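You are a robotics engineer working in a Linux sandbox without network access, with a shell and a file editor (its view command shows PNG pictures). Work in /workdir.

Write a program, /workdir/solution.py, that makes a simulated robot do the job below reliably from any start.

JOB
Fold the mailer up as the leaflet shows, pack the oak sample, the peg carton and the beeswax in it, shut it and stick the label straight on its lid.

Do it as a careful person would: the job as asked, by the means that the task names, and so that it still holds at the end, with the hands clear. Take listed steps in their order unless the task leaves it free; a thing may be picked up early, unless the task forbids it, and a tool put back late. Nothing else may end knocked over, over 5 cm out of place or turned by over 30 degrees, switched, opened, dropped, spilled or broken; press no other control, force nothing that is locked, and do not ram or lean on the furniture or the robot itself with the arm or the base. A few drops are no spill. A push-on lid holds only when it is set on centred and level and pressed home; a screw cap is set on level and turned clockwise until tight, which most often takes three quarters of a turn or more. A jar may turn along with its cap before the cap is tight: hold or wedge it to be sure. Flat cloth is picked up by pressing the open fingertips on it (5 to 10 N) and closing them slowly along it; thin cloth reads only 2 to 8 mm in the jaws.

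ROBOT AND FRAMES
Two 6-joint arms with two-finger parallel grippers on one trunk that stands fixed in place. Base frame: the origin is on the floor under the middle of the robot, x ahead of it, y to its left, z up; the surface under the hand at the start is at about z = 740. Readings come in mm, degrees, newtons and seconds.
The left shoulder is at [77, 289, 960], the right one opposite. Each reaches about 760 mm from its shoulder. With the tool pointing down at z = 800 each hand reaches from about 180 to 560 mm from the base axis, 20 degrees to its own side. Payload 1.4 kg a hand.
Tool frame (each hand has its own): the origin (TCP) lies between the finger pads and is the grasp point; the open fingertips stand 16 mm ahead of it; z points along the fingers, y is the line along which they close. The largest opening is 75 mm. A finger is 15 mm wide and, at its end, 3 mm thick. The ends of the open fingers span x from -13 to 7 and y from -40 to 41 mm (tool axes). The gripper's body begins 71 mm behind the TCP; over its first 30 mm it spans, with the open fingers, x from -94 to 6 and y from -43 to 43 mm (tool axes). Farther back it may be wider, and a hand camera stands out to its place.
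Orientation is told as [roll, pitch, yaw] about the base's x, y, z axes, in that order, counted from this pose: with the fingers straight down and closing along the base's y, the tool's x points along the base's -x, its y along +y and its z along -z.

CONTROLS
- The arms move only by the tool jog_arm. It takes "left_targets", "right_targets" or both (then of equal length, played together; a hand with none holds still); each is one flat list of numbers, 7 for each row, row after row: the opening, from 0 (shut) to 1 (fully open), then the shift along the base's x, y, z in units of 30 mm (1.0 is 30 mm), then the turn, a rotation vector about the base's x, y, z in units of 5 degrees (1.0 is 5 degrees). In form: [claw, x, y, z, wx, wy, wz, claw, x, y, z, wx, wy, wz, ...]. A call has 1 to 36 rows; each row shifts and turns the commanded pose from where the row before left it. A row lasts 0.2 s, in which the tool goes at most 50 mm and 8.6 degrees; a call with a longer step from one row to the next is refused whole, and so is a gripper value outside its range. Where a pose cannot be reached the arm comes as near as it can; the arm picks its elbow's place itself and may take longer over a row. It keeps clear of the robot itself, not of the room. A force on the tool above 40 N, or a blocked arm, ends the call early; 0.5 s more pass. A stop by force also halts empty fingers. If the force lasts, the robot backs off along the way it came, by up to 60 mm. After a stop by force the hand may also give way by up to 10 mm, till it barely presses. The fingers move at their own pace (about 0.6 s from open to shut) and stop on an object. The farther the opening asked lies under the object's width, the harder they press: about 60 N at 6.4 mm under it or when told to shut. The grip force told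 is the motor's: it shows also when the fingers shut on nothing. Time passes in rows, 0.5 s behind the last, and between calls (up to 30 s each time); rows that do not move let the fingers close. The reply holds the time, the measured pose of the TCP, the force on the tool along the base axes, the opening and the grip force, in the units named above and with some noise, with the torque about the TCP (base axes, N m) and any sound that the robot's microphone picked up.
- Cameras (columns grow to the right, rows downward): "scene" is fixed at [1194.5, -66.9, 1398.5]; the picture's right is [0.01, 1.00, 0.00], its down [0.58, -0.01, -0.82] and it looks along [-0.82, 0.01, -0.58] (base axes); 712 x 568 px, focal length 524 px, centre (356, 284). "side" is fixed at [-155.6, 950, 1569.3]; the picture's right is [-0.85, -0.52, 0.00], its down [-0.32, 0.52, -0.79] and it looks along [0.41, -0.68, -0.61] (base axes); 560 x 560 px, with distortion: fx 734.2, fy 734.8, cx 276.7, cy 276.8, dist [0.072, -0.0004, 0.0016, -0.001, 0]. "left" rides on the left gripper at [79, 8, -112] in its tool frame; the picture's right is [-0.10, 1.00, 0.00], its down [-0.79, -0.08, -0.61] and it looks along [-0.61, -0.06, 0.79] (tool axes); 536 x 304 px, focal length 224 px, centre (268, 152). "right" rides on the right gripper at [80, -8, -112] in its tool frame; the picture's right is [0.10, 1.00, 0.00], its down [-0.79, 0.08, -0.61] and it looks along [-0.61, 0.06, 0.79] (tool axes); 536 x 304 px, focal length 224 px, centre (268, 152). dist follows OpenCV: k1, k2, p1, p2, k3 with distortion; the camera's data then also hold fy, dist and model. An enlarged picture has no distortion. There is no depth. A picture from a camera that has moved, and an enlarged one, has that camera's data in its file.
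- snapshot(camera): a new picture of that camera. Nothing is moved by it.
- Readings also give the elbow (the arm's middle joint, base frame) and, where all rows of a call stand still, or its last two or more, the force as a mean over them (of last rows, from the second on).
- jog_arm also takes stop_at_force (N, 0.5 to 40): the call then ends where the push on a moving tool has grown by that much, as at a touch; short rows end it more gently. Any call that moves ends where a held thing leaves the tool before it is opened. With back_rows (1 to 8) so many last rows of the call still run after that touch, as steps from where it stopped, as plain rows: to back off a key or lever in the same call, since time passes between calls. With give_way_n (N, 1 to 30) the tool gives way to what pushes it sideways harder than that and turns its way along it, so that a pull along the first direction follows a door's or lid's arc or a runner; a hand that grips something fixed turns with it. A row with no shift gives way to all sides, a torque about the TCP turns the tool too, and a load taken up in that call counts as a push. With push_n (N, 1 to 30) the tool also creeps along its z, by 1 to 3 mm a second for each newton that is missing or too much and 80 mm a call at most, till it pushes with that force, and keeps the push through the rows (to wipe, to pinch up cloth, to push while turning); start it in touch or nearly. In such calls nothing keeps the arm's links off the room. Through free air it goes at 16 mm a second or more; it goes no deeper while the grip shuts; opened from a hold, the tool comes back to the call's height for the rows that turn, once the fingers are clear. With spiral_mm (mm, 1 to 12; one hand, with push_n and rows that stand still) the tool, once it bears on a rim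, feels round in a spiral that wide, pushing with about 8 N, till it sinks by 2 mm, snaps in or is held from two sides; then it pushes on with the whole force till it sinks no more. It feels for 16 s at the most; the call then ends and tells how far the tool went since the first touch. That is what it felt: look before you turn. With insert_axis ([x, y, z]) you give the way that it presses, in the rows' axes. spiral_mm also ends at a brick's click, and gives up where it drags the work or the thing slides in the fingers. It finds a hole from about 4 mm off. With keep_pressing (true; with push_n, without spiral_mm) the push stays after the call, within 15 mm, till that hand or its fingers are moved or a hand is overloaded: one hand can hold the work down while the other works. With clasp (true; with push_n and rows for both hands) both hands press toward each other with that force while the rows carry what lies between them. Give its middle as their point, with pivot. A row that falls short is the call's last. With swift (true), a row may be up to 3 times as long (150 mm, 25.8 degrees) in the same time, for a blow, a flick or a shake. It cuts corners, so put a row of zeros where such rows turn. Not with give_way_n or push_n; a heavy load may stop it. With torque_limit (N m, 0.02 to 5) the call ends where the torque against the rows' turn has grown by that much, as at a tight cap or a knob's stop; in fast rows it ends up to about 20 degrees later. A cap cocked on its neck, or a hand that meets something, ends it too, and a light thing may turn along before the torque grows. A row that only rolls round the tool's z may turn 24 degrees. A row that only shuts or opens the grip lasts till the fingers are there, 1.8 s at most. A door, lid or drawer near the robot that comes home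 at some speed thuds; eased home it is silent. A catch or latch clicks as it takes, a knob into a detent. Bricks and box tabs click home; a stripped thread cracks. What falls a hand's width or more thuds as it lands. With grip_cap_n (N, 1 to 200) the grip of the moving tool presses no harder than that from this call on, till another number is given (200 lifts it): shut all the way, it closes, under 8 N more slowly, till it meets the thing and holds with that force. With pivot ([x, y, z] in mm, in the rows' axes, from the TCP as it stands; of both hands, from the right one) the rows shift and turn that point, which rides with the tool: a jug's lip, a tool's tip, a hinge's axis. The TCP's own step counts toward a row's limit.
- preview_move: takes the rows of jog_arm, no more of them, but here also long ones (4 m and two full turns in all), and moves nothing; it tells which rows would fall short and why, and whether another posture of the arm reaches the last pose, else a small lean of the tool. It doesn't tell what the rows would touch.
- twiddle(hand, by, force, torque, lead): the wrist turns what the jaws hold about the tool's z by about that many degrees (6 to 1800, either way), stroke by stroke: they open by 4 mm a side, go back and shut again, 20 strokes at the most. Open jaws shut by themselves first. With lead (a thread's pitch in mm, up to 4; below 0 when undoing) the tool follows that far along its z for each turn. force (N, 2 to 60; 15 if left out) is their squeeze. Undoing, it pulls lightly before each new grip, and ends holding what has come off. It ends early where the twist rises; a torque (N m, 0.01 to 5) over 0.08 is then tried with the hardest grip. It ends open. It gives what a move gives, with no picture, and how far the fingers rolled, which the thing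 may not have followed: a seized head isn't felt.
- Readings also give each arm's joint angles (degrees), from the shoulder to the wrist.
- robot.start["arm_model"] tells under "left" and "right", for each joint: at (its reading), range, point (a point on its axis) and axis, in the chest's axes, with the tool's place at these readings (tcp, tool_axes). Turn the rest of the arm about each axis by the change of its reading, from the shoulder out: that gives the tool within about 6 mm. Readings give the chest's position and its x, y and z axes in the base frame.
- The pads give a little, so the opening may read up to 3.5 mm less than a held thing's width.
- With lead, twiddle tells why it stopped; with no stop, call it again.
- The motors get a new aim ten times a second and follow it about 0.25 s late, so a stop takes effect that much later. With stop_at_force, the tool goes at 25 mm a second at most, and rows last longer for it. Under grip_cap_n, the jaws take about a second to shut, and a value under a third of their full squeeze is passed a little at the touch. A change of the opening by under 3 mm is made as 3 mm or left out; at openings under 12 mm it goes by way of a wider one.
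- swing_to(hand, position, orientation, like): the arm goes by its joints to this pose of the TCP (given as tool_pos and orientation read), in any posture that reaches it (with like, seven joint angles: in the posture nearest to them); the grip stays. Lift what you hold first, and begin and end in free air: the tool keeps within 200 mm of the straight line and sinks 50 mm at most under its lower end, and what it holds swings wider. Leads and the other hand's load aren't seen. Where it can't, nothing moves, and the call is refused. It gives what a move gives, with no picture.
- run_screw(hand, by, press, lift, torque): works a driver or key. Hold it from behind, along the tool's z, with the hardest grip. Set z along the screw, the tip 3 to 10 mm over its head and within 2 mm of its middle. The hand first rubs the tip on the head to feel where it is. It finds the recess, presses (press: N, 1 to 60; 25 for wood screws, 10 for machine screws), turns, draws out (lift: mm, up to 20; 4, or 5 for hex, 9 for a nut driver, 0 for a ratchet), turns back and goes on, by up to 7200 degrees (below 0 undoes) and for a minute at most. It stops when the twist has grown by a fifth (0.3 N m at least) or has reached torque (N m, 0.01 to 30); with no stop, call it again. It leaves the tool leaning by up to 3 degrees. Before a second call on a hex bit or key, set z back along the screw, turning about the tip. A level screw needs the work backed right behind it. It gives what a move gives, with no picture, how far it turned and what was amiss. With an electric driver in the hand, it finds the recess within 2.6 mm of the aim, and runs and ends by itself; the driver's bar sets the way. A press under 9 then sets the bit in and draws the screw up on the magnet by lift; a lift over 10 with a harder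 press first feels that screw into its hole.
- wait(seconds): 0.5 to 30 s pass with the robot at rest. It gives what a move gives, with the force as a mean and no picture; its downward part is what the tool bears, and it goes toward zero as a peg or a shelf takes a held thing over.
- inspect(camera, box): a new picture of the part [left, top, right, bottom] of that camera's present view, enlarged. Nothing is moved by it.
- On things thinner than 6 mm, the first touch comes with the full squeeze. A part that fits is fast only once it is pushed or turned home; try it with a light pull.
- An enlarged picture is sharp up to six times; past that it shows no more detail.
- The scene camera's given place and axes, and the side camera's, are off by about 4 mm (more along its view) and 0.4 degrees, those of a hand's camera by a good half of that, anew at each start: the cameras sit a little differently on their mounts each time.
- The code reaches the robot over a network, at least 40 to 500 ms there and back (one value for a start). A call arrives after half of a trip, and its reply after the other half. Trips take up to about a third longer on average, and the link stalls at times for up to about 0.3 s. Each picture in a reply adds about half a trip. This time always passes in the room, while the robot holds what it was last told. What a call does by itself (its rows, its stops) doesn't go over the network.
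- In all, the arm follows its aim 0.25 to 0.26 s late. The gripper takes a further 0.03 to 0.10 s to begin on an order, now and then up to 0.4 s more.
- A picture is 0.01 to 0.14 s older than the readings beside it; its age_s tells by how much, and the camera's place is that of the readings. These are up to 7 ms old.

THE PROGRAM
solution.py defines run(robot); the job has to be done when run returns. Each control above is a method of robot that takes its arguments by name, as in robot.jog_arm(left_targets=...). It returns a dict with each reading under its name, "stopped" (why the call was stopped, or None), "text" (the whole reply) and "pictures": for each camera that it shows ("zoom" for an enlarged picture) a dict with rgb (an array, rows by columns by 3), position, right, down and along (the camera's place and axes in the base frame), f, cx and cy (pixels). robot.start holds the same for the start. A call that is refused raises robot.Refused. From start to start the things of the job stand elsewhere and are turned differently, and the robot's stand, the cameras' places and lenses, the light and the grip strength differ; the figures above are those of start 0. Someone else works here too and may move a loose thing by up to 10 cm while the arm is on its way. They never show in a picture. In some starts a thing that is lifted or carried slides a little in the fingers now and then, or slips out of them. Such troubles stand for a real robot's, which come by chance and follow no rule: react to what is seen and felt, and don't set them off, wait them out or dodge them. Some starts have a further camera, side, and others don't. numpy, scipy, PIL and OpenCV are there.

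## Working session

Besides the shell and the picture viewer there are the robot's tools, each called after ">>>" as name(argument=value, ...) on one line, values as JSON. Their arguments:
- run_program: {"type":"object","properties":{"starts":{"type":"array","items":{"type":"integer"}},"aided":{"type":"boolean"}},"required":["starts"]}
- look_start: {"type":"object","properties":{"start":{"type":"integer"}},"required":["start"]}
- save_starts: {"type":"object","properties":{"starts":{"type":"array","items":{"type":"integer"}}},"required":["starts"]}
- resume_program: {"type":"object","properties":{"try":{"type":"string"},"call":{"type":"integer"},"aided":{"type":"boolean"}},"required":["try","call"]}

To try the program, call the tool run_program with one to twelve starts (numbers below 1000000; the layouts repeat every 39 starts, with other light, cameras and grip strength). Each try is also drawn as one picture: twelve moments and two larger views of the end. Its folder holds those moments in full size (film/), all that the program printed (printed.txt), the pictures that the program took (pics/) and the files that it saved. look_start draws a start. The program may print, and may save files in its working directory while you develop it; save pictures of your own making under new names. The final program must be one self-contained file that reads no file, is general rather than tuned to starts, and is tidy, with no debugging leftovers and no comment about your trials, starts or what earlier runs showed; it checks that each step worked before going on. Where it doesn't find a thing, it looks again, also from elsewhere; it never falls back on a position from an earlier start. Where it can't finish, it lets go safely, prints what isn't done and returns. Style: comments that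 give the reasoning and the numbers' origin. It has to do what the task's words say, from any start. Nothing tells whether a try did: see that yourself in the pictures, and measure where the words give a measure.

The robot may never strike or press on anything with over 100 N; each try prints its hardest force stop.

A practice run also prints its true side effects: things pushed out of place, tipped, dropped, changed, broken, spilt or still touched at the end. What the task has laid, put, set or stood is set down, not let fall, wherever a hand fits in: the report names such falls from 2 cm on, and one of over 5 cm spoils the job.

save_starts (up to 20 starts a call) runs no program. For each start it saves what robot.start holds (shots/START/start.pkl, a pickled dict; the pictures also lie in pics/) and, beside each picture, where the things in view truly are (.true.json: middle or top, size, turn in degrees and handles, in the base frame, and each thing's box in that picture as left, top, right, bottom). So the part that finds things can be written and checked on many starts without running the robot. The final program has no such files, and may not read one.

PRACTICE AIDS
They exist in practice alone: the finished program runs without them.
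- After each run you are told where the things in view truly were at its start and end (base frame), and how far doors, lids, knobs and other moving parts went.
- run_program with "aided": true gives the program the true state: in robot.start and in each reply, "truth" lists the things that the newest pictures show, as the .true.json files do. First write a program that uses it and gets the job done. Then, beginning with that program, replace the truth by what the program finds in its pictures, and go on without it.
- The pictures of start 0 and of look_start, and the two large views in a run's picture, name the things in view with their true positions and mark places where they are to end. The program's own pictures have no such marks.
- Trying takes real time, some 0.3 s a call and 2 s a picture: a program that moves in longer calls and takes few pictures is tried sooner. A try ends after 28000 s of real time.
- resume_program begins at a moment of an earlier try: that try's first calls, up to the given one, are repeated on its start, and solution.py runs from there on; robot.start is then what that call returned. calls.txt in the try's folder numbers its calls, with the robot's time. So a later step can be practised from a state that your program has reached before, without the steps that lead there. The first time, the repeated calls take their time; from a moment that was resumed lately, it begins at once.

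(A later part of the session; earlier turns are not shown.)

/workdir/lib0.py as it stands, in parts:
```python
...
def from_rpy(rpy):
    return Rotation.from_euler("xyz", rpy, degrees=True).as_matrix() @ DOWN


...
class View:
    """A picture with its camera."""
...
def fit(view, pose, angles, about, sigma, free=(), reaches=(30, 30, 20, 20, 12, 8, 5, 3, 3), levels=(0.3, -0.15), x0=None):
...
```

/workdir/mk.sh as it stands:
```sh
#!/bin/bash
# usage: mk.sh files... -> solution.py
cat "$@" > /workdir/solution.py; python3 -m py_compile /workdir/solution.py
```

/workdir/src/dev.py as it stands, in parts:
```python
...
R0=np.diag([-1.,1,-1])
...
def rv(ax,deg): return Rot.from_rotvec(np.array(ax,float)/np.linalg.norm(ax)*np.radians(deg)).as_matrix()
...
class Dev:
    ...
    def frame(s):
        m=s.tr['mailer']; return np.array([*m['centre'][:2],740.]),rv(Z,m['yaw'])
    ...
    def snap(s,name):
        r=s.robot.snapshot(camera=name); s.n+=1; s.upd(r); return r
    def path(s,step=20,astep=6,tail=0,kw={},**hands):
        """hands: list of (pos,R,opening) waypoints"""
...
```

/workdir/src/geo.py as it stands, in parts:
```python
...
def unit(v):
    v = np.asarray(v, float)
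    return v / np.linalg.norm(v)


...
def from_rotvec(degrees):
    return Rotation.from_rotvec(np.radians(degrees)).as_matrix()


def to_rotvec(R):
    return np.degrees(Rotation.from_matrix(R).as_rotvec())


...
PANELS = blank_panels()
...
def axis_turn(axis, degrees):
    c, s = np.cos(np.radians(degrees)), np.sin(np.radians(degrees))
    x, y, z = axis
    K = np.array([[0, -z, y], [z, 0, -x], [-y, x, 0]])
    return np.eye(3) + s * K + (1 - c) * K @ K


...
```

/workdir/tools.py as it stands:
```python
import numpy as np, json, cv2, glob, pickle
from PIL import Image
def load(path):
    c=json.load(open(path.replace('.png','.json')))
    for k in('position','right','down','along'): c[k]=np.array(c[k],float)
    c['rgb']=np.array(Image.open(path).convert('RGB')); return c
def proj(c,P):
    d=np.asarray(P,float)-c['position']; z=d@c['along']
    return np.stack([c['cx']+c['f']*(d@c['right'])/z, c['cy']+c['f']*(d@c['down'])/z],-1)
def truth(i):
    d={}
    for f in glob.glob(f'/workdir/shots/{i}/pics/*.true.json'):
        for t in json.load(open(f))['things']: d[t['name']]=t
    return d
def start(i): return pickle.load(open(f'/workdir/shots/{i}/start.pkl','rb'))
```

View /workdir/tmp/a.png

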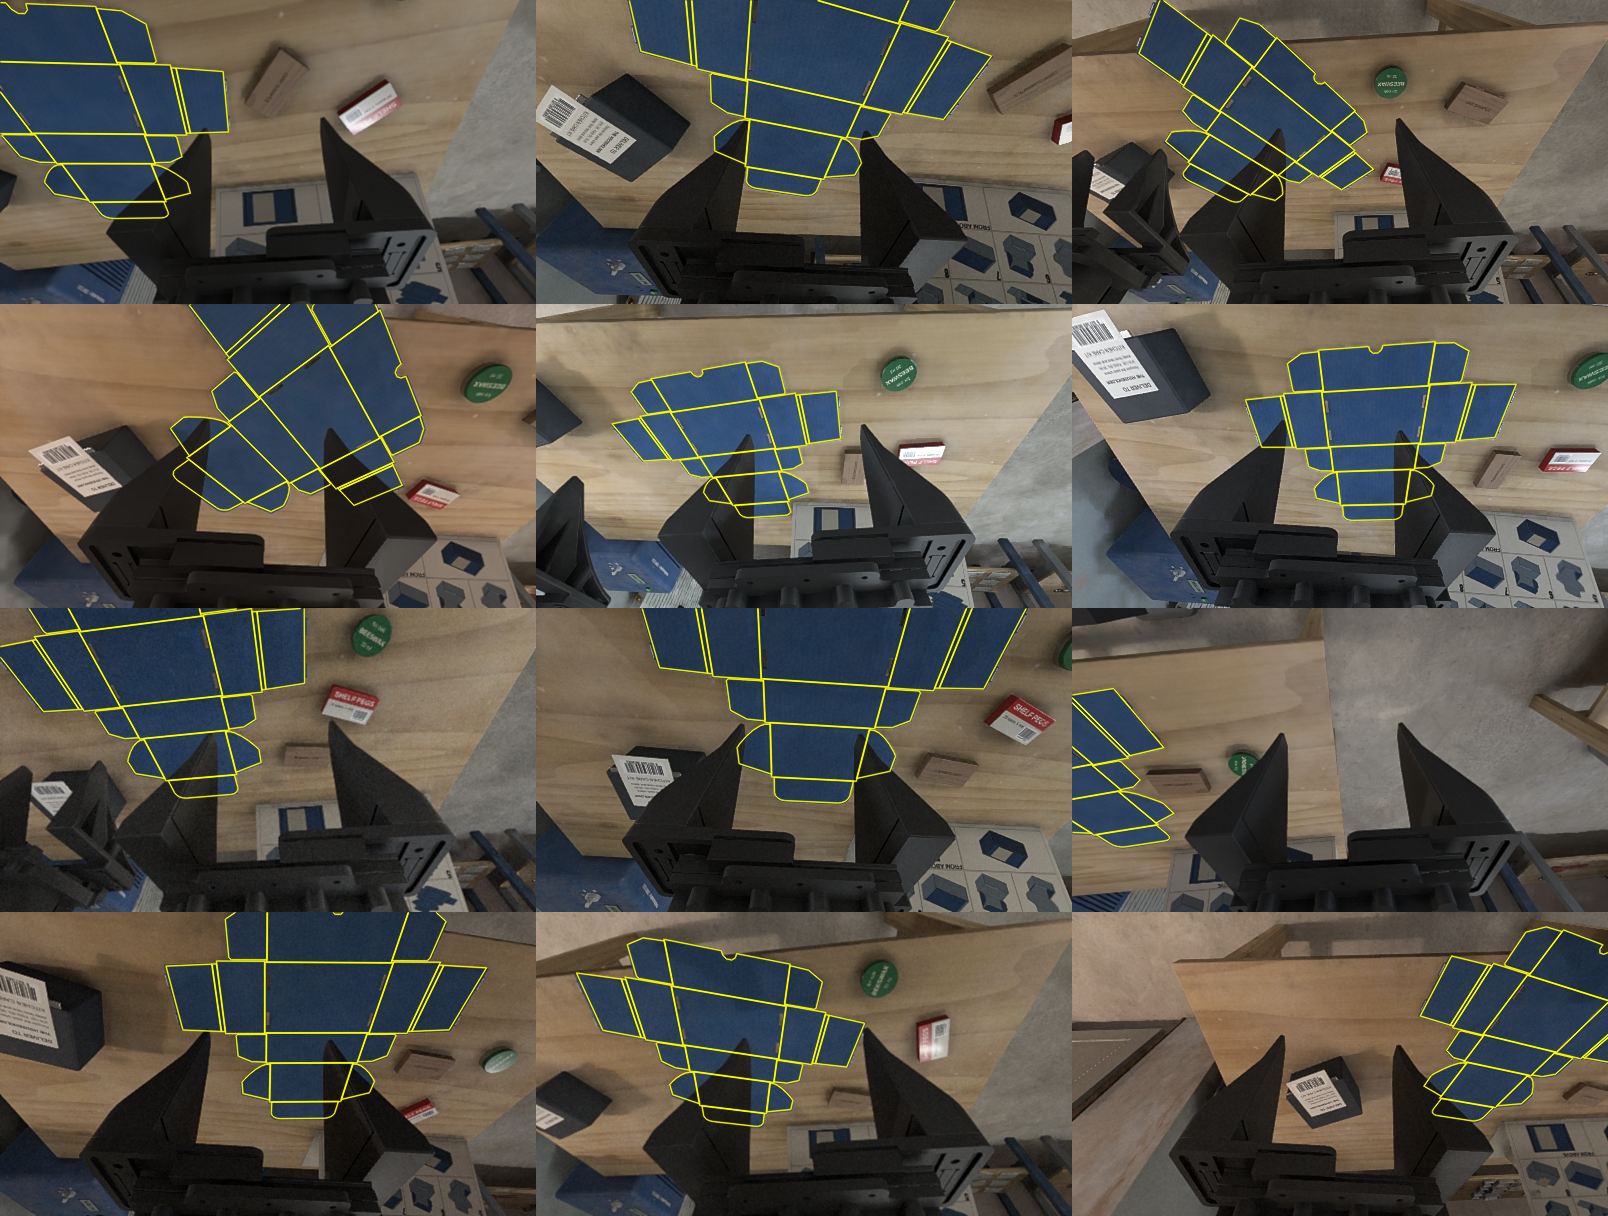

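```bash
cd /workdir
cat > src/kin.py <<'E'


class Chain:
    """Kinematics of one arm, from the maker's table in robot.start."""

    def __init__(self, start, hand):
        model = start["arm_model"][hand]
        real = [0, 1, 3, 4, 5, 6]
        chest, axes = np.array(start["chest position"], float), np.array(start["chest axes"], float).T
        self.at = np.array(model["at"])[real]
        self.limits = np.array(model["range"])[real]
        self.points = np.array(model["point"])[real] @ axes.T + chest
        self.axes = np.array([unit(a) for a in np.array(model["axis"])[real] @ axes.T])
        self.tcp = axes @ model["tcp"] + chest
        u, _, vt = np.linalg.svd(axes @ np.array(model["tool_axes"]).T)
        self.R = u @ vt

    def forward(self, q):
        """TCP, tool axes, and each joint's point and axis."""
        R, t = np.eye(3), np.zeros(3)
        points, axes = [], []
        for point, axis, change in zip(self.points, self.axes, q - self.at):
            points.append(R @ point + t)
            axes.append(R @ axis)
            step = axis_turn(axis, change)
            R, t = R @ step, t + R @ (point - step @ point)
        return R @ self.tcp + t, R @ self.R, np.array(points), np.array(axes)

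    def jacobian(self, q):
        """mm and degrees at the TCP for each degree of each joint."""
        tcp, _, points, axes = self.forward(q)
        return np.vstack([np.radians(np.cross(axes, tcp - points)).T, axes.T])

    def inverse(self, tcp, R, q):
        weight = np.array([1, 1, 1, 4, 4, 4.0])
        for _ in range(40):
            p, now, _, _ = self.forward(q)
            miss = np.r_[tcp - p, to_rotvec(R @ now.T)] * weight
            if np.abs(miss).max() < 0.05:
                break
            J = self.jacobian(q) * weight[:, None]
            step = np.linalg.solve(J.T @ J + 0.05 * np.eye(6), J.T @ miss)
            q = np.clip(q + step * min(1, 20 / np.abs(step).max()), *self.limits.T)
        return q, np.abs(miss).max()
E
cat src/geo.py src/fit0.py src/kin.py > lib0.py
cat > src/e3.py <<'E'
import pickle
def run(robot):
    d=Dev(robot); c,M=d.frame(); log=[]
    rng=np.random.default_rng(1)
    ch={h:Chain(robot.start,h) for h in('left','right')}
    home={'left':(np.array([300,330,930.]),R0,1),'right':(np.array([300,-330,950.]),R0,1)}
    for h,o,s in(('left','right',1),('right','left',-1)):
        d.path(**{o:[home[o]]},step=45,astep=8)
        n=0
        while n<11:
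            p=c+np.array([rng.uniform(-60,100),s*rng.uniform(-40,150),rng.uniform(90,170)])
            R=rv(X,rng.uniform(-35,35))@rv(Y,rng.uniform(-35,25))@rv(Z,-s*rng.uniform(-50,110))@R0
            q,miss=ch[h].inverse(p,R,ch[h].at)
            cam=p+R@[79,0,-112]; look=R@[-.61,0,.79]
            if miss>.1 or np.min(np.abs(q[:,None]-ch[h].limits))<5 or look[2]>-.6 or p[0]<290 or np.linalg.norm((cam+look*(740-cam[2])/look[2]-c)[:2])>170: continue
            n+=1
            for k in range(2 if n%3==0 else 1):
                if k: d.path(**{h:[(p+prev*0+(p-prev)*.25,Rot.from_rotvec(Rot.from_matrix(R@Rp.T).as_rotvec()*.25).as_matrix()@R,1)]},step=45,astep=8)
                else: prev,Rp=d.cmd[h][:2]
                d.path(**{h:[(p,R,1)]},step=45,astep=8,tail=1)
                r=d.snap(h); r['hand']=h; r['cmd']=(p,R); log.append(r)
    pickle.dump((robot.start,log),open('log.pkl','wb'))
E
./mk.sh lib0.py src/dev.py src/e3.py
```

```text
(no output)
```

>>> run_program(starts=[4,32,30], aided=true)

```text
start 4: the program ran to its end; ended at 83 s after 64 calls; force stops 0; side effects: none; picture: runs/011_start4/film.png
truly, at the start (base frame, mm): mailer middle [412.0, -100.0, 741.0], turned -81.0 degrees; oak sample middle [504.0, 176.0, 748.0], turned -1.0 degrees; mailer inside top [416.0, -99.0, 743.0], turned -81.0 degrees; peg carton middle [463.0, 306.0, 748.0], turned -84.0 degrees; beeswax middle [292.0, 222.0, 748.0], turned -53.0 degrees; label middle [318.0, -481.0, 815.0], turned -75.0 degrees; mailer front wall middle [320.0, -113.0, 741.0], turned to 0.0 degrees (shut 90.0, open 0.0); mailer right front ear middle [338.0, -228.0, 741.0], turned to -0.0 degrees (shut 90.0, open 0.0); mailer left front ear middle [304.0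, 2.0, 741.0], turned to -0.0 degrees (shut 90.0, open 0.0); mailer left inner wall middle [382.0, 101.0, 741.0], turned to 0.0 degrees (shut 90.0, open 0.0); mailer right outer wall middle [431.0, -226.0, 741.0], turned to -0.0 degrees (shut 90.0, open 0.0); mailer left wall top middle [387.0, 64.0, 741.0], turned to 0.0 degrees (shut 90.0, open 0.0); mailer left outer wall middle [393.0, 27.0, 741.0], turned to -0.0 degrees (shut 90.0, open 0.0); mailer right wall top middle [437.0, -264.0, 741.0], turned to 0.0 degrees (shut 90.0, open 0.0); mailer right inner wall middle [442.0, -301.0, 741.0], turned to 0.0 degrees (shut 90.0, open 0.0); mailer back wall middle [505.0, -86.0, 741.0], turned to -0.0 degrees (shut 90.0, open 0.0)
truly, at the end (base frame, mm): mailer middle [412.0, -100.0, 741.0], turned -81.0 degrees; oak sample middle [504.0, 176.0, 748.0], turned -1.0 degrees; mailer inside top [416.0, -99.0, 743.0], turned -81.0 degrees; peg carton middle [463.0, 306.0, 748.0], turned -84.0 degrees; beeswax middle [292.0, 222.0, 748.0], turned -53.0 degrees; label middle [318.0, -481.0, 815.0], turned -75.0 degrees; mailer front wall middle [320.0, -113.0, 741.0], turned to 0.0 degrees (shut 90.0, open 0.0); mailer right front ear middle [338.0, -228.0, 741.0], turned to -0.0 degrees (shut 90.0, open 0.0); mailer left front ear middle [304.0, 2.0, 741.0], turned to -0.0 degrees (shut 90.0, open 0.0); mailer right outer wall middle [431.0, -226.0, 741.0], turned to -0.0 degrees (shut 90.0, open 0.0); mailer right wall top middle [437.0, -264.0, 741.0], turned to 0.0 degrees (shut 90.0, open 0.0); mailer left outer wall middle [393.0, 27.0, 741.0], turned to -0.0 degrees (shut 90.0, open 0.0); mailer right inner wall middle [442.0, -301.0, 741.0], turned to 0.0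 degrees (shut 90.0, open 0.0); mailer back wall middle [505.0, -86.0, 741.0], turned to -0.0 degrees (shut 90.0, open 0.0); mailer right back ear middle [520.0, -201.0, 741.0], turned to 0.0 degrees (shut 90.0, open 0.0); mailer left wall top middle [387.0, 64.0, 741.0], turned to 0.0 degrees (shut 90.0, open 0.0)
truly, parts that move: mailer front wall turns from 90 (shut) to 0 (open) degrees: 0 at the start, 0 to 0 on the way, 0 at the end; mailer right front ear turns from 90 (shut) to 0 (open) degrees: -0 at the start, -0 to -0 on the way, -0 at the end; mailer left front ear turns from 90 (shut) to 0 (open) degrees: -0 at the start, -0 to -0 on the way, -0 at the end; mailer left inner wall turns from 90 (shut) to 0 (open) degrees: 0 at the start, 0 to 0 on the way, 0 at the end; mailer right outer wall turns from 90 (shut) to 0 (open) degrees: -0 at the start, -0 to -0 on the way, -0 at the end; mailer left wall top turns from 90 (shut) to 0 (open) degrees: 0 at the start, 0 to 0 on the way, 0 at the end; mailer left outer wall turns from 90 (shut) to 0 (open) degrees: -0 at the start, -0 to -0 on the way, -0 at the end; mailer right wall top turns from 90 (shut) to 0 (open) degrees: 0 at the start, 0 to 0 on the way, 0 at the end
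   ['left hand out of reach, approached as far as the arm can: row 2 (row 2: joint 4 at its end (1 is at the shoulder); short by 4.0 mm and 3.0 degrees)']
   ['left hand out of reach, approached as far as the arm can: row 17 (row 17: joint 6 at its end (1 is at the shoulder); short by 2.0 mm and 8.0 degrees)']
   ['left hand out of reach, approached as far as the arm can: row 1 (row 1: joint 6 at its end (1 is at the shoulder); short by 1.0 mm and 7.0 degrees)']
   ['left hand out of reach, approached as far as the arm can: row 13 (row 13: joint 4 at its end (1 is at the shoulder); short by 2.0 mm and 3.0 degrees)']
   ['right hand out of reach, approached as far as the arm can: row 6 (row 6: joint 4 at its end (1 is at the shoulder); short by 8.0 mm and 8.0 degrees)']
   ['right hand out of reach, approached as far as the arm can: row 15 (row 15: joint 3, 4, 6 at its end (1 is at the shoulder); short by 6.0 mm and 5.0 degrees)']
   ['right hand out of reach, approached as far as the arm can: row 12 (row 12: joint 4 at its end (1 is at the shoulder); short by 10.0 mm and 8.0 degrees)']
   ['right hand out of reach, approached as far as the arm can: row 5 (row 5: joint 6 at its end (1 is at the shoulder); short by 5.0 mm and 5.0 degrees)']
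   ['right hand out of reach, approached as far as the arm can: row 2 (row 2: joint 3 at its end (1 is at the shoulder); short by 11.0 mm and 6.0 degrees)']

start 32: the program ran to its end; ended at 83 s after 64 calls; force stops 0; side effects: none; picture: runs/011_start32/film.png
truly, at the start (base frame, mm): mailer middle [353.0, -7.0, 741.0], turned -92.0 degrees; oak sample middle [530.0, 212.0, 748.0], turned 17.0 degrees; mailer inside top [357.0, -7.0, 743.0], turned -92.0 degrees; peg carton middle [457.0, 341.0, 748.0], turned 40.0 degrees; beeswax middle [287.0, 333.0, 748.0], turned 145.0 degrees; label middle [359.0, -343.0, 815.0], turned -80.0 degrees; mailer left inner wall middle [359.0, 196.0, 741.0], turned to 0.0 degrees (shut 90.0, open 0.0); mailer right outer wall middle [349.0, -134.0, 741.0], turned to -0.0 degrees (shut 90.0, open 0.0); mailer left wall top middle [358.0, 159.0, 741.0], turned to 0.0 degrees (shut 90.0, open 0.0); mailer right front ear middle [257.0, -120.0, 741.0], turned to -0.0 degrees (shut 90.0, open 0.0); mailer right wall top middle [348.0, -172.0, 741.0], turned to 0.0 degrees (shut 90.0, open 0.0); mailer left outer wall middle [357.0, 121.0, 741.0], turned to -0.0 degrees (shut 90.0, open 0.0); mailer right inner wall middle [347.0, -210.0, 741.0], turned to 0.0 degrees (shut 90.0, open 0.0); mailer left front ear middle [264.0, 112.0, 741.0], turned to -0.0 degrees (shut 90.0, open 0.0); mailer front wall middle [260.0, -4.0, 741.0], turned to 0.0 degrees (shut 90.0, open 0.0); mailer right back ear middle [442.0, -125.0, 741.0], turned to 0.0 degrees (shut 90.0, open 0.0)
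truly, at the end (base frame, mm): mailer middle [353.0, -7.0, 741.0], turned -92.0 degrees; oak sample middle [530.0, 212.0, 748.0], turned 17.0 degrees; mailer inside top [357.0, -7.0, 743.0], turned -92.0 degrees; peg carton middle [457.0, 341.0, 748.0], turned 40.0 degrees; beeswax middle [287.0, 333.0, 748.0], turned 145.0 degrees; label middle [359.0, -343.0, 815.0], turned -80.0 degrees; mailer right outer wall middle [349.0, -134.0, 741.0], turned to -0.0 degrees (shut 90.0, open 0.0); mailer right front ear middle [257.0, -120.0, 741.0], turned to -0.0 degrees (shut 90.0, open 0.0); mailer front wall middle [260.0, -4.0, 741.0], turned to 0.0 degrees (shut 90.0, open 0.0); mailer right wall top middle [348.0, -172.0, 741.0], turned to 0.0 degrees (shut 90.0, open 0.0); mailer right back ear middle [442.0, -125.0, 741.0], turned to 0.0 degrees (shut 90.0, open 0.0); mailer back wall middle [447.0, -9.0, 741.0], turned to -0.0 degrees (shut 90.0, open 0.0); mailer right inner wall middle [347.0, -210.0, 741.0], turned to 0.0 degrees (shut 90.0, open 0.0); mailer left front ear middle [264.0, 112.0, 741.0], turned to -0.0 degrees (shut 90.0, open 0.0); mailer left outer wall middle [357.0, 121.0, 741.0], turned to -0.0 degrees (shut 90.0, open 0.0); mailer left inner wall middle [359.0, 196.0, 741.0], turned to 0.0 degrees (shut 90.0, open 0.0)
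truly, parts that move: mailer left inner wall turns from 90 (shut) to 0 (open) degrees: 0 at the start, 0 to 0 on the way, 0 at the end; mailer right outer wall turns from 90 (shut) to 0 (open) degrees: -0 at the start, -0 to -0 on the way, -0 at the end; mailer left wall top turns from 90 (shut) to 0 (open) degrees: 0 at the start, 0 to 0 on the way, 0 at the end; mailer right front ear turns from 90 (shut) to 0 (open) degrees: -0 at the start, -0 to -0 on the way, -0 at the end; mailer right wall top turns from 90 (shut) to 0 (open) degrees: 0 at the start, 0 to 0 on the way, 0 at the end; mailer left outer wall turns from 90 (shut) to 0 (open) degrees: -0 at the start, -0 to -0 on the way, -0 at the end; mailer right inner wall turns from 90 (shut) to 0 (open) degrees: 0 at the start, 0 to 0 on the way, 0 at the end; mailer left front ear turns from 90 (shut) to 0 (open) degrees: -0 at the start, -0 to -0 on the way, -0 at the end
   ['right hand out of reach, approached as far as the arm can: row 5 (row 5: joint 6 at its end (1 is at the shoulder); short by 1.0 mm and 3.0 degrees)']
   ['right hand out of reach, approached as far as the arm can: row 6 (row 6: joint 6 at its end (1 is at the shoulder); short by 4.0 mm and 5.0 degrees)']

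start 30: the program ran to its end; ended at 90 s after 64 calls; force stops 0; side effects: none; picture: runs/011_start30/film.png
truly, at the start (base frame, mm): mailer middle [274.0, 74.0, 741.0], turned -98.0 degrees; oak sample middle [531.0, 344.0, 748.0], turned 32.0 degrees; mailer inside top [278.0, 74.0, 743.0], turned -98.0 degrees; peg carton middle [364.0, 389.0, 748.0], turned 76.0 degrees; beeswax middle [230.0, 462.0, 748.0], turned -140.0 degrees; label middle [418.0, -251.0, 815.0], turned -119.0 degrees; mailer right outer wall middle [256.0, -52.0, 741.0], turned to -0.0 degrees (shut 90.0, open 0.0); mailer left inner wall middle [303.0, 275.0, 741.0], turned to 0.0 degrees (shut 90.0, open 0.0); mailer right back ear middle [349.0, -54.0, 741.0], turned to 0.0 degrees (shut 90.0, open 0.0); mailer right wall top middle [251.0, -90.0, 741.0], turned to 0.0 degrees (shut 90.0, open 0.0); mailer left wall top middle [298.0, 239.0, 741.0], turned to 0.0 degrees (shut 90.0, open 0.0); mailer back wall middle [367.0, 61.0, 741.0], turned to -0.0 degrees (shut 90.0, open 0.0); mailer right inner wall middle [245.0, -127.0, 741.0], turned to 0.0 degrees (shut 90.0, open 0.0); mailer right front ear middle [166.0, -28.0, 741.0], turned to -0.0 degrees (shut 90.0, open 0.0); mailer left outer wall middle [292.0, 201.0, 741.0], turned to -0.0 degrees (shut 90.0, open 0.0); mailer left front ear middle [199.0, 203.0, 741.0], turned to -0.0 degrees (shut 90.0, open 0.0)
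truly, at the end (base frame, mm): mailer middle [274.0, 74.0, 741.0], turned -98.0 degrees; oak sample middle [531.0, 344.0, 748.0], turned 32.0 degrees; mailer inside top [278.0, 74.0, 743.0], turned -98.0 degrees; peg carton middle [364.0, 389.0, 748.0], turned 76.0 degrees; beeswax middle [230.0, 462.0, 748.0], turned -140.0 degrees; label middle [418.0, -251.0, 815.0], turned -119.0 degrees; mailer right wall top middle [251.0, -90.0, 741.0], turned to 0.0 degrees (shut 90.0, open 0.0); mailer right inner wall middle [245.0, -127.0, 741.0], turned to 0.0 degrees (shut 90.0, open 0.0); mailer right outer wall middle [256.0, -52.0, 741.0], turned to -0.0 degrees (shut 90.0, open 0.0); mailer right back ear middle [349.0, -54.0, 741.0], turned to 0.0 degrees (shut 90.0, open 0.0); mailer right front ear middle [166.0, -28.0, 741.0], turned to -0.0 degrees (shut 90.0, open 0.0); mailer right lid wing middle [443.0, -59.0, 741.0], turned to 0.0 degrees (shut 90.0, open 0.0); mailer left inner wall middle [303.0, 275.0, 741.0], turned to 0.0 degrees (shut 90.0, open 0.0); mailer back wall middle [367.0, 61.0, 741.0], turned to -0.0 degrees (shut 90.0, open 0.0); mailer left wall top middle [298.0, 239.0, 741.0], turned to 0.0 degrees (shut 90.0, open 0.0); mailer left outer wall middle [292.0, 201.0, 741.0], turned to -0.0 degrees (shut 90.0, open 0.0)
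truly, parts that move: mailer right outer wall turns from 90 (shut) to 0 (open) degrees: -0 at the start, -0 to -0 on the way, -0 at the end; mailer left inner wall turns from 90 (shut) to 0 (open) degrees: 0 at the start, 0 to 0 on the way, 0 at the end; mailer right back ear turns from 90 (shut) to 0 (open) degrees: 0 at the start, 0 to 0 on the way, 0 at the end; mailer right wall top turns from 90 (shut) to 0 (open) degrees: 0 at the start, 0 to 0 on the way, 0 at the end; mailer left wall top turns from 90 (shut) to 0 (open) degrees: 0 at the start, 0 to 0 on the way, 0 at the end; mailer back wall turns from 90 (shut) to 0 (open) degrees: -0 at the start, -0 to -0 on the way, -0 at the end; mailer right inner wall turns from 90 (shut) to 0 (open) degrees: 0 at the start, 0 to 0 on the way, 0 at the end; mailer right front ear turns from 90 (shut) to 0 (open) degrees: -0 at the start, -0 to -0 on the way, -0 at the end
   ["right hand out of reach, approached as far as the arm can: row 1 (row 1: the arm can't take that pose from this posture; short by 19.0 mm and 1.0 degrees)"]
```

```bash
ls /workdir/runs/011*
```

```text
/workdir/runs/011_start30:
calls.txt
film
film.png
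log.pkl
pics
printed.txt
solution.py

/workdir/runs/011_start32:
calls.txt
film
film.png
log.pkl
pics
printed.txt
solution.py

/workdir/runs/011_start4:
calls.txt
film
film.png
log.pkl
pics
printed.txt
solution.py
```

```bash
cd /workdir; cat > t2.py <<'E'
from lib0 import *; from tools import truth; import pickle
np.set_printoptions(precision=1,suppress=True,linewidth=200)
for i in (4,32):
    s,log=pickle.load(open(f'runs/011_start{i}/log.pkl','rb'))
    m=truth(i)['mailer'];pose=(*m['centre'][:2],m['yaw'])
    for r in log:
        h=r['hand'];ch=Chain(s,h);q=np.array(r[h+'_joint angles'])[[0,1,3,4,5,6]]
        v=View(r['pictures'][h]);tip=np.array(r[h+'_tool_pos'])
        x,n,rms,info=fit(v,pose,{},tip,[10,10,6,4,4,4])
        p,R,pts,ax=ch.forward(q)
        J=ch.jacobian(q)
        com=p+R@[-40,0,-100]
        g=[np.cross(com-pts[k],-Z)@ax[k]/100 for k in(3,4,5)]
        print(i,h[0],x,n,round(rms,1),'q',q.round(),'dq',np.linalg.solve(J,x),'g',np.array(g),'fk',round(np.linalg.norm(p-tip),1))
E
time python3 t2.py
```

```text
Traceback (most recent call last):
  File "/workdir/t2.py", line 7, in <module>
    h=r['hand'];ch=Chain(s,h);q=np.array(r[h+'_joint angles'])[[0,1,3,4,5,6]]
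                                         ~^^^^^^^^^^^^^^^^^^^
KeyError: 'left_joint angles'

real	0m0.319s
user	0m0.450s
sys	0m0.052s
```

```bash
cd /workdir; cat > t2.py <<'E'
from lib0 import *; from tools import truth; import pickle
np.set_printoptions(precision=1,suppress=True,linewidth=200)
for i in (4,32):
    s,log=pickle.load(open(f'runs/011_start{i}/log.pkl','rb'))
    if i==4: print(log[0].keys(), log[0]['text'][:200])
    m=truth(i)['mailer'];pose=(*m['centre'][:2],m['yaw'])
    for r in log:
        h=r['hand'];ch=Chain(s,h)
        v0=View(s['pictures'][h]);R0=from_rpy(s[h+'_orientation']);p0=np.array(s[h+'_tool_pos'])
        v=View(r['pictures'][h]);R=v.axes.T@v0.axes@R0;tip=v.position-R@R0.T@(v0.position-p0)
        q,_=ch.inverse(tip,Rotation.from_matrix(R).as_matrix(),ch.at)
        x,n,rms,info=fit(v,pose,{},tip,[10,10,6,4,4,4])
        p,R,pts,ax=ch.forward(q)
        J=ch.jacobian(q)
        com=p+R@[-40,0,-100]
        g=[np.cross(com-pts[k],-Z)@ax[k]/100 for k in(3,4,5)]
        print(i,h[0],x,n,round(rms,1),'q',q.round().astype(int),'dq',np.linalg.solve(J,x),'g',np.array(g))
E
time python3 t2.py
```

```text
dict_keys(['stopped', 'text', 'taken', 'truth', 'pictures', 'hand', 'cmd']) taken
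4 l [-15.4  -7.2  -0.6  -5.4  -3.9   5.1] 212 0.3 q [ 56  46  67  68 120 -26] dq [ 1.7 -3.7  5.5 -4.6 -0.1  7.8] g [-0.1 -0.3  0. ]
4 l [-9.3 -3.7  7.3 -3.5 -2.4  4.8] 210 0.5 q [ 42  43  72  49  89 -56] dq [ 1.  -5.   7.5 -6.8  0.6  5.8] g [ 0.4 -0.   0. ]
4 l [ -8.9 -10.3   4.3  -2.2  -3.4   4.9] 252 0.6 q [32 41 71 66 80 20] dq [ 1.3 -6.4  9.3 -8.1  0.2  6.3] g [ 0.   0.1 -0. ]
4 l [-7.9 -8.8  4.7 -2.3 -3.3  5.3] 268 0.6 q [31 39 72 66 79 21] dq [ 1.  -6.4  9.2 -8.   0.   6.4] g [ 0.   0.1 -0. ]
4 l [-10.1  -9.8   5.1  -4.   -3.2   5.1] 236 0.4 q [41 44 74 49 95 15] dq [ 1.3 -5.5  8.7 -7.6  0.5  6.5] g [ 0.3 -0.   0. ]
4 l [-13.8  -4.8   2.9  -5.1  -1.8   4.7] 180 0.4 q [ 65  59  44  70 114 -40] dq [ 1.3 -4.7  7.8 -5.8  0.2  6.6] g [ 0.2 -0.3  0. ]
4 l [-14.  -10.8   0.8  -3.8  -3.3   4.8] 228 0.5 q [47 58 44 73 98  4] dq [  1.7  -8.5  15.4 -11.    0.4   6.6] g [ 0.1 -0.1  0. ]
4 l [-12.7  -9.5   1.9  -4.   -3.    5.2] 237 0.5 q [47 55 47 71 96  5] dq [  1.4  -8.2  14.5 -10.5   0.3   6.7] g [ 0.1 -0.1  0. ]
4 l [ 9.  -5.1 -1.6 -2.9 -1.5  1. ] 16 0.9 q [46 70 21 88 93 15] dq [-0.7 -5.4 10.8 -8.5 -0.9  0.3] g [-0. -0.  0.]
4 l [-24.4  -3.  -14.8  -4.9  -4.4   4.7] 160 0.4 q [ 52  52  60  71 136  21] dq [ 2.2 -4.9 11.3 -5.9  0.1  9.8] g [-0.1 -0.5  0. ]
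4 l [-8.3  2.  18.5 -4.9 -0.7  3.5] 210 0.7 q [  42   13  135  -14   83 -117] dq [ 1.2 -4.2  3.6 -3.9  1.3  5.6] g [1. 0. 0.]
4 l [-13.6   1.4  13.6  -6.4  -1.5   3.2] 230 0.7 q [ 52  17 131 -16 112 -82] dq [ 1.9 -3.7  3.9 -4.1  2.   5.8] g [ 1.  -0.2  0. ]
4 l [ 3.4 -0.   0.3  0.3 -0.9 -1.2] 6 1.2 q [ 44  62  30  88 112  15] dq [ 0.1 -0.8  1.6 -1.7  0.9 -1.2] g [-0.  -0.2  0. ]
4 l [-20.7  -2.3 -11.6  -4.7  -4.1   4.8] 172 0.4 q [ 54  61  54  78 131  14] dq [ 1.6 -4.7 10.1 -6.1 -1.   8.4] g [-0.3 -0.4  0. ]
4 r [ 3.8 -6.6  6.1 -2.7  1.9  0. ] 226 0.4 q [  8  44  77  80  73 -70] dq [-0.1  2.5 -5.   4.5  2.3  0.8] g [-0.5  0.1 -0. ]
4 r [ 4.2 -4.5  6.8 -2.7  0.8 -0.4] 181 0.3 q [ 24  49  57  81 103 -54] dq [-0.1  3.  -6.   4.9  2.1  0.7] g [-0.2 -0.2  0. ]
4 r [ 4.7 -4.5  6.6 -2.7  0.1 -0.3] 125 0.3 q [ 36  59  57  69 127 -43] dq [-0.3  2.2 -4.3  3.9  2.1  0.2] g [-0.1 -0.4  0. ]
4 r [ 3.9 -2.   5.3 -2.4 -0.1  0. ] 113 0.3 q [ 36  62  56  68 128 -42] dq [-0.   2.  -3.8  3.3  2.   0.2] g [-0.1 -0.4  0. ]
4 r [  2.8 -13.9   1.8  -3.2   0.4  -0.9] 171 0.4 q [ 44  22 109  39  98 -48] dq [-1.   0.7 -1.   2.8  2.  -0.4] g [ 0.2 -0.1  0. ]
4 r [ 0.9 -3.5  3.2 -2.7  2.4  0.4] 215 0.5 q [ 6 42 79 75 60 24] dq [ 0.3  2.  -4.2  4.5  2.4  0.7] g [-0.4  0.3 -0. ]
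4 r [ 1.7 -5.6  5.  -3.   1.2 -0.3] 176 0.6 q [16 52 56 86 82  7] dq [ 0.   2.3 -4.9  4.4  2.4  1. ] g [-0.4  0.1 -0. ]
4 r [ 1.5 -4.   4.1 -3.2  1.2  0.2] 172 0.6 q [16 54 55 86 83  6] dq [ 0.4  2.6 -5.2  4.5  2.6  0.9] g [-0.4  0.1 -0. ]
4 r [ 7.7 -6.1 -8.6 -0.7  3.4 -1. ] 196 0.4 q [ 14  30 174 -88  59 117] dq [-1.9 -2.4 -1.7  7.7 -0.8 -0.3] g [ 1.2  0.2 -0. ]
4 r [ 2.3 -5.6  3.5 -2.6  2.7  0.5] 232 0.5 q [ 4 56 64 86 48 -8] dq [-0.1  2.8 -5.7  5.5  2.4  0.6] g [-0.6  0.4 -0. ]
4 r [ 2.8 -7.2 -7.3 -2.   3.2 -1. ] 186 0.4 q [ 13  -7 158  -5  53  85] dq [-1.4  1.7 -2.1  4.7  0.7 -1.2] g [ 0.7  0.4 -0. ]
4 r [ 1.9 -6.2 -7.4 -1.9  3.1 -0.8] 193 0.4 q [ 14  -8 159  -7  54  86] dq [-1.1  1.6 -2.   4.6  0.7 -1.2] g [ 0.7  0.3 -0. ]
4 r [ 3.2 -6.  -7.6 -1.3  3.2 -1.5] 181 0.4 q [ 17 -15 170 -21  74 118] dq [-1.1  1.2 -1.8  4.   0.5  0. ] g [ 1.   0.2 -0. ]
4 r [ 3.2 -4.8 -8.3 -1.   3.2 -1.2] 181 0.5 q [ 15 -16 175 -30  72 114] dq [-1.   1.4 -1.7  3.6  0.2 -0. ] g [ 1.1  0.2 -0. ]
32 l [-4.6 -6.4  3.9 -2.7 -3.  -0.2] 210 0.5 q [ 46  48  54  74  93 -24] dq [ 1.  -5.2  7.9 -6.7  0.3  0.9] g [ 0.  -0.1  0. ]
32 l [-8.1 -9.3  4.  -2.8 -2.9  0. ] 191 0.4 q [ 55  24 106  52 120 -27] dq [ 2.2 -2.4  2.1 -2.3  0.6  2.6] g [-0.1 -0.3  0. ]
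32 l [ -5.2 -12.4  -1.4  -2.1  -4.1  -0.6] 193 0.5 q [43 40 81 72 99 25] dq [ 2.3 -3.1  4.  -5.   0.8  2. ] g [-0.4 -0.1  0. ]
32 l [ -4.2 -11.5  -1.6  -2.1  -4.   -0.2] 187 0.6 q [43 41 80 73 98 26] dq [ 2.  -3.1  4.1 -5.   0.7  2.1] g [-0.4 -0.1  0. ]
32 l [ -6.7 -10.3  -0.2  -3.2  -2.6  -0.1] 113 0.3 q [ 60  49  75  72 111 -45] dq [ 1.7 -2.3  3.  -4.1  0.2  1.8] g [-0.4 -0.3  0. ]
32 l [-4.2 -6.8  8.6 -1.6 -3.3 -0. ] 199 0.6 q [ 37  21 106  37  87 -62] dq [ 1.6 -3.3  3.4 -3.7  1.1  1.3] g [ 0.4 -0.   0. ]
32 l [-2.8 -6.4  3.1 -0.8 -4.1 -0.4] 279 0.7 q [ 24  20 103  56  80  12] dq [ 1.6 -3.9  3.8 -4.2  1.   1.2] g [-0.   0.1 -0. ]
32 l [-2.4 -4.8  3.4 -0.8 -4.   0. ] 279 0.7 q [ 23  18 104  57  79  13] dq [ 1.3 -4.   3.7 -4.   0.9  1.3] g [-0.   0.1 -0. ]
32 l [-4.1 -7.9  5.8 -1.7 -3.7  0.1] 204 0.6 q [ 35  22 111  34  94  10] dq [ 1.8 -3.5  3.8 -4.2  1.1  1.6] g [ 0.3 -0.   0. ]
32 l [-4.9 -7.2  1.3 -2.  -3.4 -0.2] 168 0.6 q [44 43 70 69 76 -3] dq [ 1.5 -4.   5.6 -5.8  0.9  1.4] g [-0.1  0.2 -0. ]
32 l [-3.  -6.7  0.5 -0.4 -4.3 -0.4] 220 0.5 q [20 52 56 78 73 27] dq [ 1.3 -5.6  8.7 -7.7  1.   1. ] g [-0.2  0.2 -0. ]
32 l [-2.2 -5.1 -0.5 -0.3 -3.9 -0.1] 216 0.5 q [20 54 55 79 72 28] dq [ 1.  -5.2  8.4 -7.3  0.9  1.1] g [-0.2  0.2 -0. ]
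32 l [-5.1 -9.9 -0.3 -2.3 -3.9 -0.3] 173 0.5 q [ 43  29  98  65 105  -3] dq [ 2.1 -3.2  3.5 -4.2  0.6  2.1] g [-0.3 -0.2  0. ]
32 l [-9.3 -8.3  6.7 -2.8 -2.  -0.3] 192 0.6 q [ 66  30  94  50 115 -38] dq [ 2.  -2.2  1.9 -2.3  0.9  1.8] g [ 0.1 -0.3  0. ]
32 r [ -2.5 -12.8  -2.4  -1.    3.   -2.1] 227 0.5 q [ 35   9 131  16  88  66] dq [-1.9  0.  -0.4  3.4 -0.7  0.6] g [ 0.6  0.1 -0. ]
32 r [ 10.  -19.4   2.9  -2.5   2.1  -2.3] 155 0.4 q [ 58  30  97  46  95 -45] dq [-3.   0.5 -1.6  4.2 -0.6 -0.7] g [ 0.1 -0.1  0. ]
32 r [ -1.7 -10.3   1.9  -2.4   3.   -2.3] 216 0.6 q [39 31 89 55 81 83] dq [-1.   0.8 -1.9  4.7  0.1  1.3] g [ 0.1  0.1 -0. ]
32 r [ -0.3 -10.9   2.5  -2.2   2.9  -2.6] 225 0.5 q [39 30 89 55 81 81] dq [-1.2  0.7 -1.9  4.6  0.1  1.4] g [ 0.1  0.1 -0. ]
32 r [-3.6 -9.4 -2.8 -1.2  3.5 -1.8] 214 0.5 q [ 31   9 132  12  77  81] dq [-1.2  0.2 -0.8  4.1 -0.4  0.9] g [ 0.6  0.2 -0. ]
32 r [ -1.4 -12.1  -1.4  -1.3   3.5  -2.3] 218 0.6 q [ 32  12 129  16  75  71] dq [-1.8  0.1 -0.8  4.1 -0.5  0.7] g [ 0.5  0.2 -0. ]
32 r [  9.  -11.8   3.3  -1.5   1.4  -2.2] 266 0.5 q [ 52  43  99  44 134 -63] dq [-2.3  0.9 -2.5  3.4 -0.1 -0.2] g [-0.1 -0.5  0. ]
32 r [  9.3 -11.6   4.4  -1.4   1.1  -2.1] 266 0.5 q [ 52  43  95  48 133 -58] dq [-2.2  0.8 -2.4  3.2 -0.  -0.1] g [-0.1 -0.5  0. ]
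32 r [  0.5 -16.6   3.1  -1.8   2.4  -1.9] 218 0.5 q [42 26 98 50 95  0] dq [-2.2  0.3 -1.   3.7 -0.4 -0.2] g [ 0.1 -0.1  0. ]
32 r [  7.2 -15.6   5.4  -1.6   1.5  -2.6] 202 0.5 q [ 53  29  92  60 111 -30] dq [-2.6  0.5 -1.8  3.4 -0.2 -0. ] g [-0.1 -0.3  0. ]
32 r [  1.5 -17.4   2.9  -2.3   2.2  -2. ] 227 0.5 q [48 33 87 54 92 11] dq [-1.9  0.2 -0.8  3.8 -0.1  0.1] g [ 0.1 -0.   0. ]
32 r [  2.4 -18.6   2.5  -2.    2.3  -2.5] 232 0.5 q [47 32 88 53 91 12] dq [-2.3  0.1 -0.5  3.5 -0.3  0.2] g [ 0.1 -0.  -0. ]
32 r [ -3.  -10.2   0.5  -0.5   3.7  -1.8] 192 0.6 q [ 19  15 125  24  63  25] dq [-1.9  0.8 -1.3  4.1 -0.7  0.1] g [ 0.3  0.3 -0. ]
32 r [ -2.2 -10.6   1.7  -1.6   3.   -2.5] 217 0.5 q [ 34  14 119  35  86  80] dq [-1.3  0.3 -1.3  4.3 -0.1  1.2] g [ 0.3  0.1 -0. ]
real	0m3.336s
user	0m3.448s
sys	0m0.084s
```

```bash
cd /workdir; cat > t2.py <<'E'
from lib0 import *; from tools import truth; import pickle
np.set_printoptions(precision=1,suppress=True,linewidth=200)
def skew(v): return np.array([[0,-v[2],v[1]],[v[2],0,-v[0]],[-v[1],v[0],0]])
D={}
for i in (4,32,30):
    s,log=pickle.load(open(f'runs/011_start{i}/log.pkl','rb'))
    m=truth(i)['mailer'];pose=(*m['centre'][:2],m['yaw'])
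    for r in log:
        h=r['hand'];ch=Chain(s,h)
        v0=View(s['pictures'][h]);R0=from_rpy(s[h+'_orientation']);p0=np.array(s[h+'_tool_pos'])
        v=View(r['pictures'][h]);R=v.axes.T@v0.axes@R0;tip=v.position-R@R0.T@(v0.position-p0)
        R=Rotation.from_matrix(R).as_matrix()
        q,_=ch.inverse(tip,R,ch.at)
        x,n,rms,info=fit(v,pose,{},tip,[10,10,6,4,4,4])
        if n>100: D.setdefault((i,h),[]).append((x,q,tip,R,ch))
def rigid(p,about,R=np.eye(3)):
    return np.block([[R,-np.radians(skew(p-about))@R],[np.zeros((3,3)),R]])
def terms(q,p,R,ch,names,L):
    out=[]
    pts,ax=ch.forward(q)[2:]
    for n in names:
        if n=='joint': out.append(ch.jacobian(q))
        if n=='base': out.append(rigid(p,ch.points[0]))
        if n=='flange': out.append(rigid(p,p+R@L))
        if n=='tool': out.append(rigid(p,p,R))
        if n=='toolt': out.append(rigid(p,p,R)[:,:3])
        if n=='grav':
            com=p+R@[-40,0,-100]; out.append(ch.jacobian(q)[:,1:5]*[np.cross(com-pts[k],-Z)@ax[k]/100 for k in(1,2,3,4)])
    return np.hstack(out)
W=np.array([1,1,1,4,4,4])
for names,L in [(['joint','toolt'],0),(['base','toolt'],0),(['joint','base','toolt'],0),(['flange','toolt'],[0,0,0]),(['flange','toolt'],[-44,0,-75]),(['flange','toolt'],[-44,0,-135]),(['flange','toolt'],[-44,0,-170]),(['flange','joint','toolt'],[0,0,0]),(['flange','joint','toolt'],[-44,0,-135]),(['flange','joint','toolt','grav'],[-44,0,-135]),(['flange','base','toolt'],[-44,0,-135])]:
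    out=[]
    for k,rows in D.items():
        A=np.vstack([terms(q,p,R,ch,names,L)*W[:,None] for x,q,p,R,ch in rows]);b=np.concatenate([r[0]*W for r in rows])
        c=np.linalg.solve(A.T@A+.01*np.eye(A.shape[1]),A.T@b);res=((A@c-b).reshape(-1,6)/W)
        out.append((round(float(np.sqrt((res[:,:3]**2).mean())),1),round(float(np.sqrt((res[:,3:]**2).mean())),2)))
        if names==['flange','joint','toolt'] and L[0]: print('   ',k,c)
    print(names,L,out)
E
time python3 t2.py
```

```text
['joint', 'toolt'] 0 [(4.4, 0.85), (2.9, 0.46), (2.2, 0.35), (1.2, 0.31), (0.9, 0.31), (2.5, 0.4)]
['base', 'toolt'] 0 [(6.0, 0.99), (4.2, 0.95), (2.5, 0.66), (2.0, 0.58), (2.0, 0.97), (4.1, 0.59)]
['joint', 'base', 'toolt'] 0 [(2.5, 0.28), (0.8, 0.25), (1.0, 0.23), (0.8, 0.18), (0.6, 0.22), (0.9, 0.24)]
['flange', 'toolt'] [0, 0, 0] [(5.8, 0.98), (3.8, 0.91), (2.0, 0.66), (1.5, 0.58), (1.1, 0.96), (3.4, 0.57)]
['flange', 'toolt'] [-44, 0, -75] [(4.0, 0.99), (2.3, 0.92), (1.4, 0.66), (1.3, 0.58), (1.3, 0.96), (2.3, 0.57)]
['flange', 'toolt'] [-44, 0, -135] [(3.4, 0.99), (1.9, 0.91), (1.2, 0.66), (1.5, 0.58), (1.6, 0.96), (1.9, 0.57)]
['flange', 'toolt'] [-44, 0, -170] [(3.2, 1.0), (1.8, 0.91), (1.1, 0.66), (1.6, 0.58), (1.9, 0.96), (1.8, 0.57)]
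['flange', 'joint', 'toolt'] [0, 0, 0] [(2.2, 0.31), (0.8, 0.26), (1.0, 0.23), (0.7, 0.19), (0.7, 0.21), (1.0, 0.25)]
    (4, 'left') [-28.4  -0.3   7.7   0.7  -0.8   0.3  -1.4   1.4  -0.9  -4.8  -1.2   3.7   5.3  -2.3  -2.4]
    (4, 'right') [13.3 -3.4 -2.  -0.3 -0.5  0.1  1.  -0.   0.5  2.3  1.6  1.7  1.9 -0.3 -4.7]
    (32, 'left') [-14.3  -0.2   3.1   0.6  -0.4  -0.7   0.1   0.1   0.2  -4.3   0.2   0.7   3.8  -1.5  -3.8]
    (32, 'right') [ 9.9 -2.4  1.8 -0.8 -0.2  0.3 -0.6  0.6 -0.1  2.4 -0.8  2.2  4.3 -4.3 -3.8]
    (30, 'left') [-0.6  0.   1.4  0.1 -1.2  0.5 -0.2  0.3  0.5 -0.4 -1.7 -4.2 -0.6 -1.2 -5.2]
    (30, 'right') [22.6  2.6  5.  -0.6 -1.2  0.1  0.   1.1  0.7  4.3 -0.6 -3.   0.9  1.  -2.5]
['flange', 'joint', 'toolt'] [-44, 0, -135] [(2.5, 0.29), (0.9, 0.26), (0.9, 0.22), (0.9, 0.19), (0.8, 0.22), (0.9, 0.24)]
['flange', 'joint', 'toolt', 'grav'] [-44, 0, -135] [(2.1, 0.27), (0.8, 0.14), (0.6, 0.2), (0.7, 0.18), (0.7, 0.15), (0.9, 0.2)]
['flange', 'base', 'toolt'] [-44, 0, -135] [(3.0, 0.99), (1.4, 0.91), (1.2, 0.66), (1.3, 0.58), (1.1, 0.96), (1.9, 0.57)]
real	0m4.844s
user	0m4.951s
sys	0m0.084s
```

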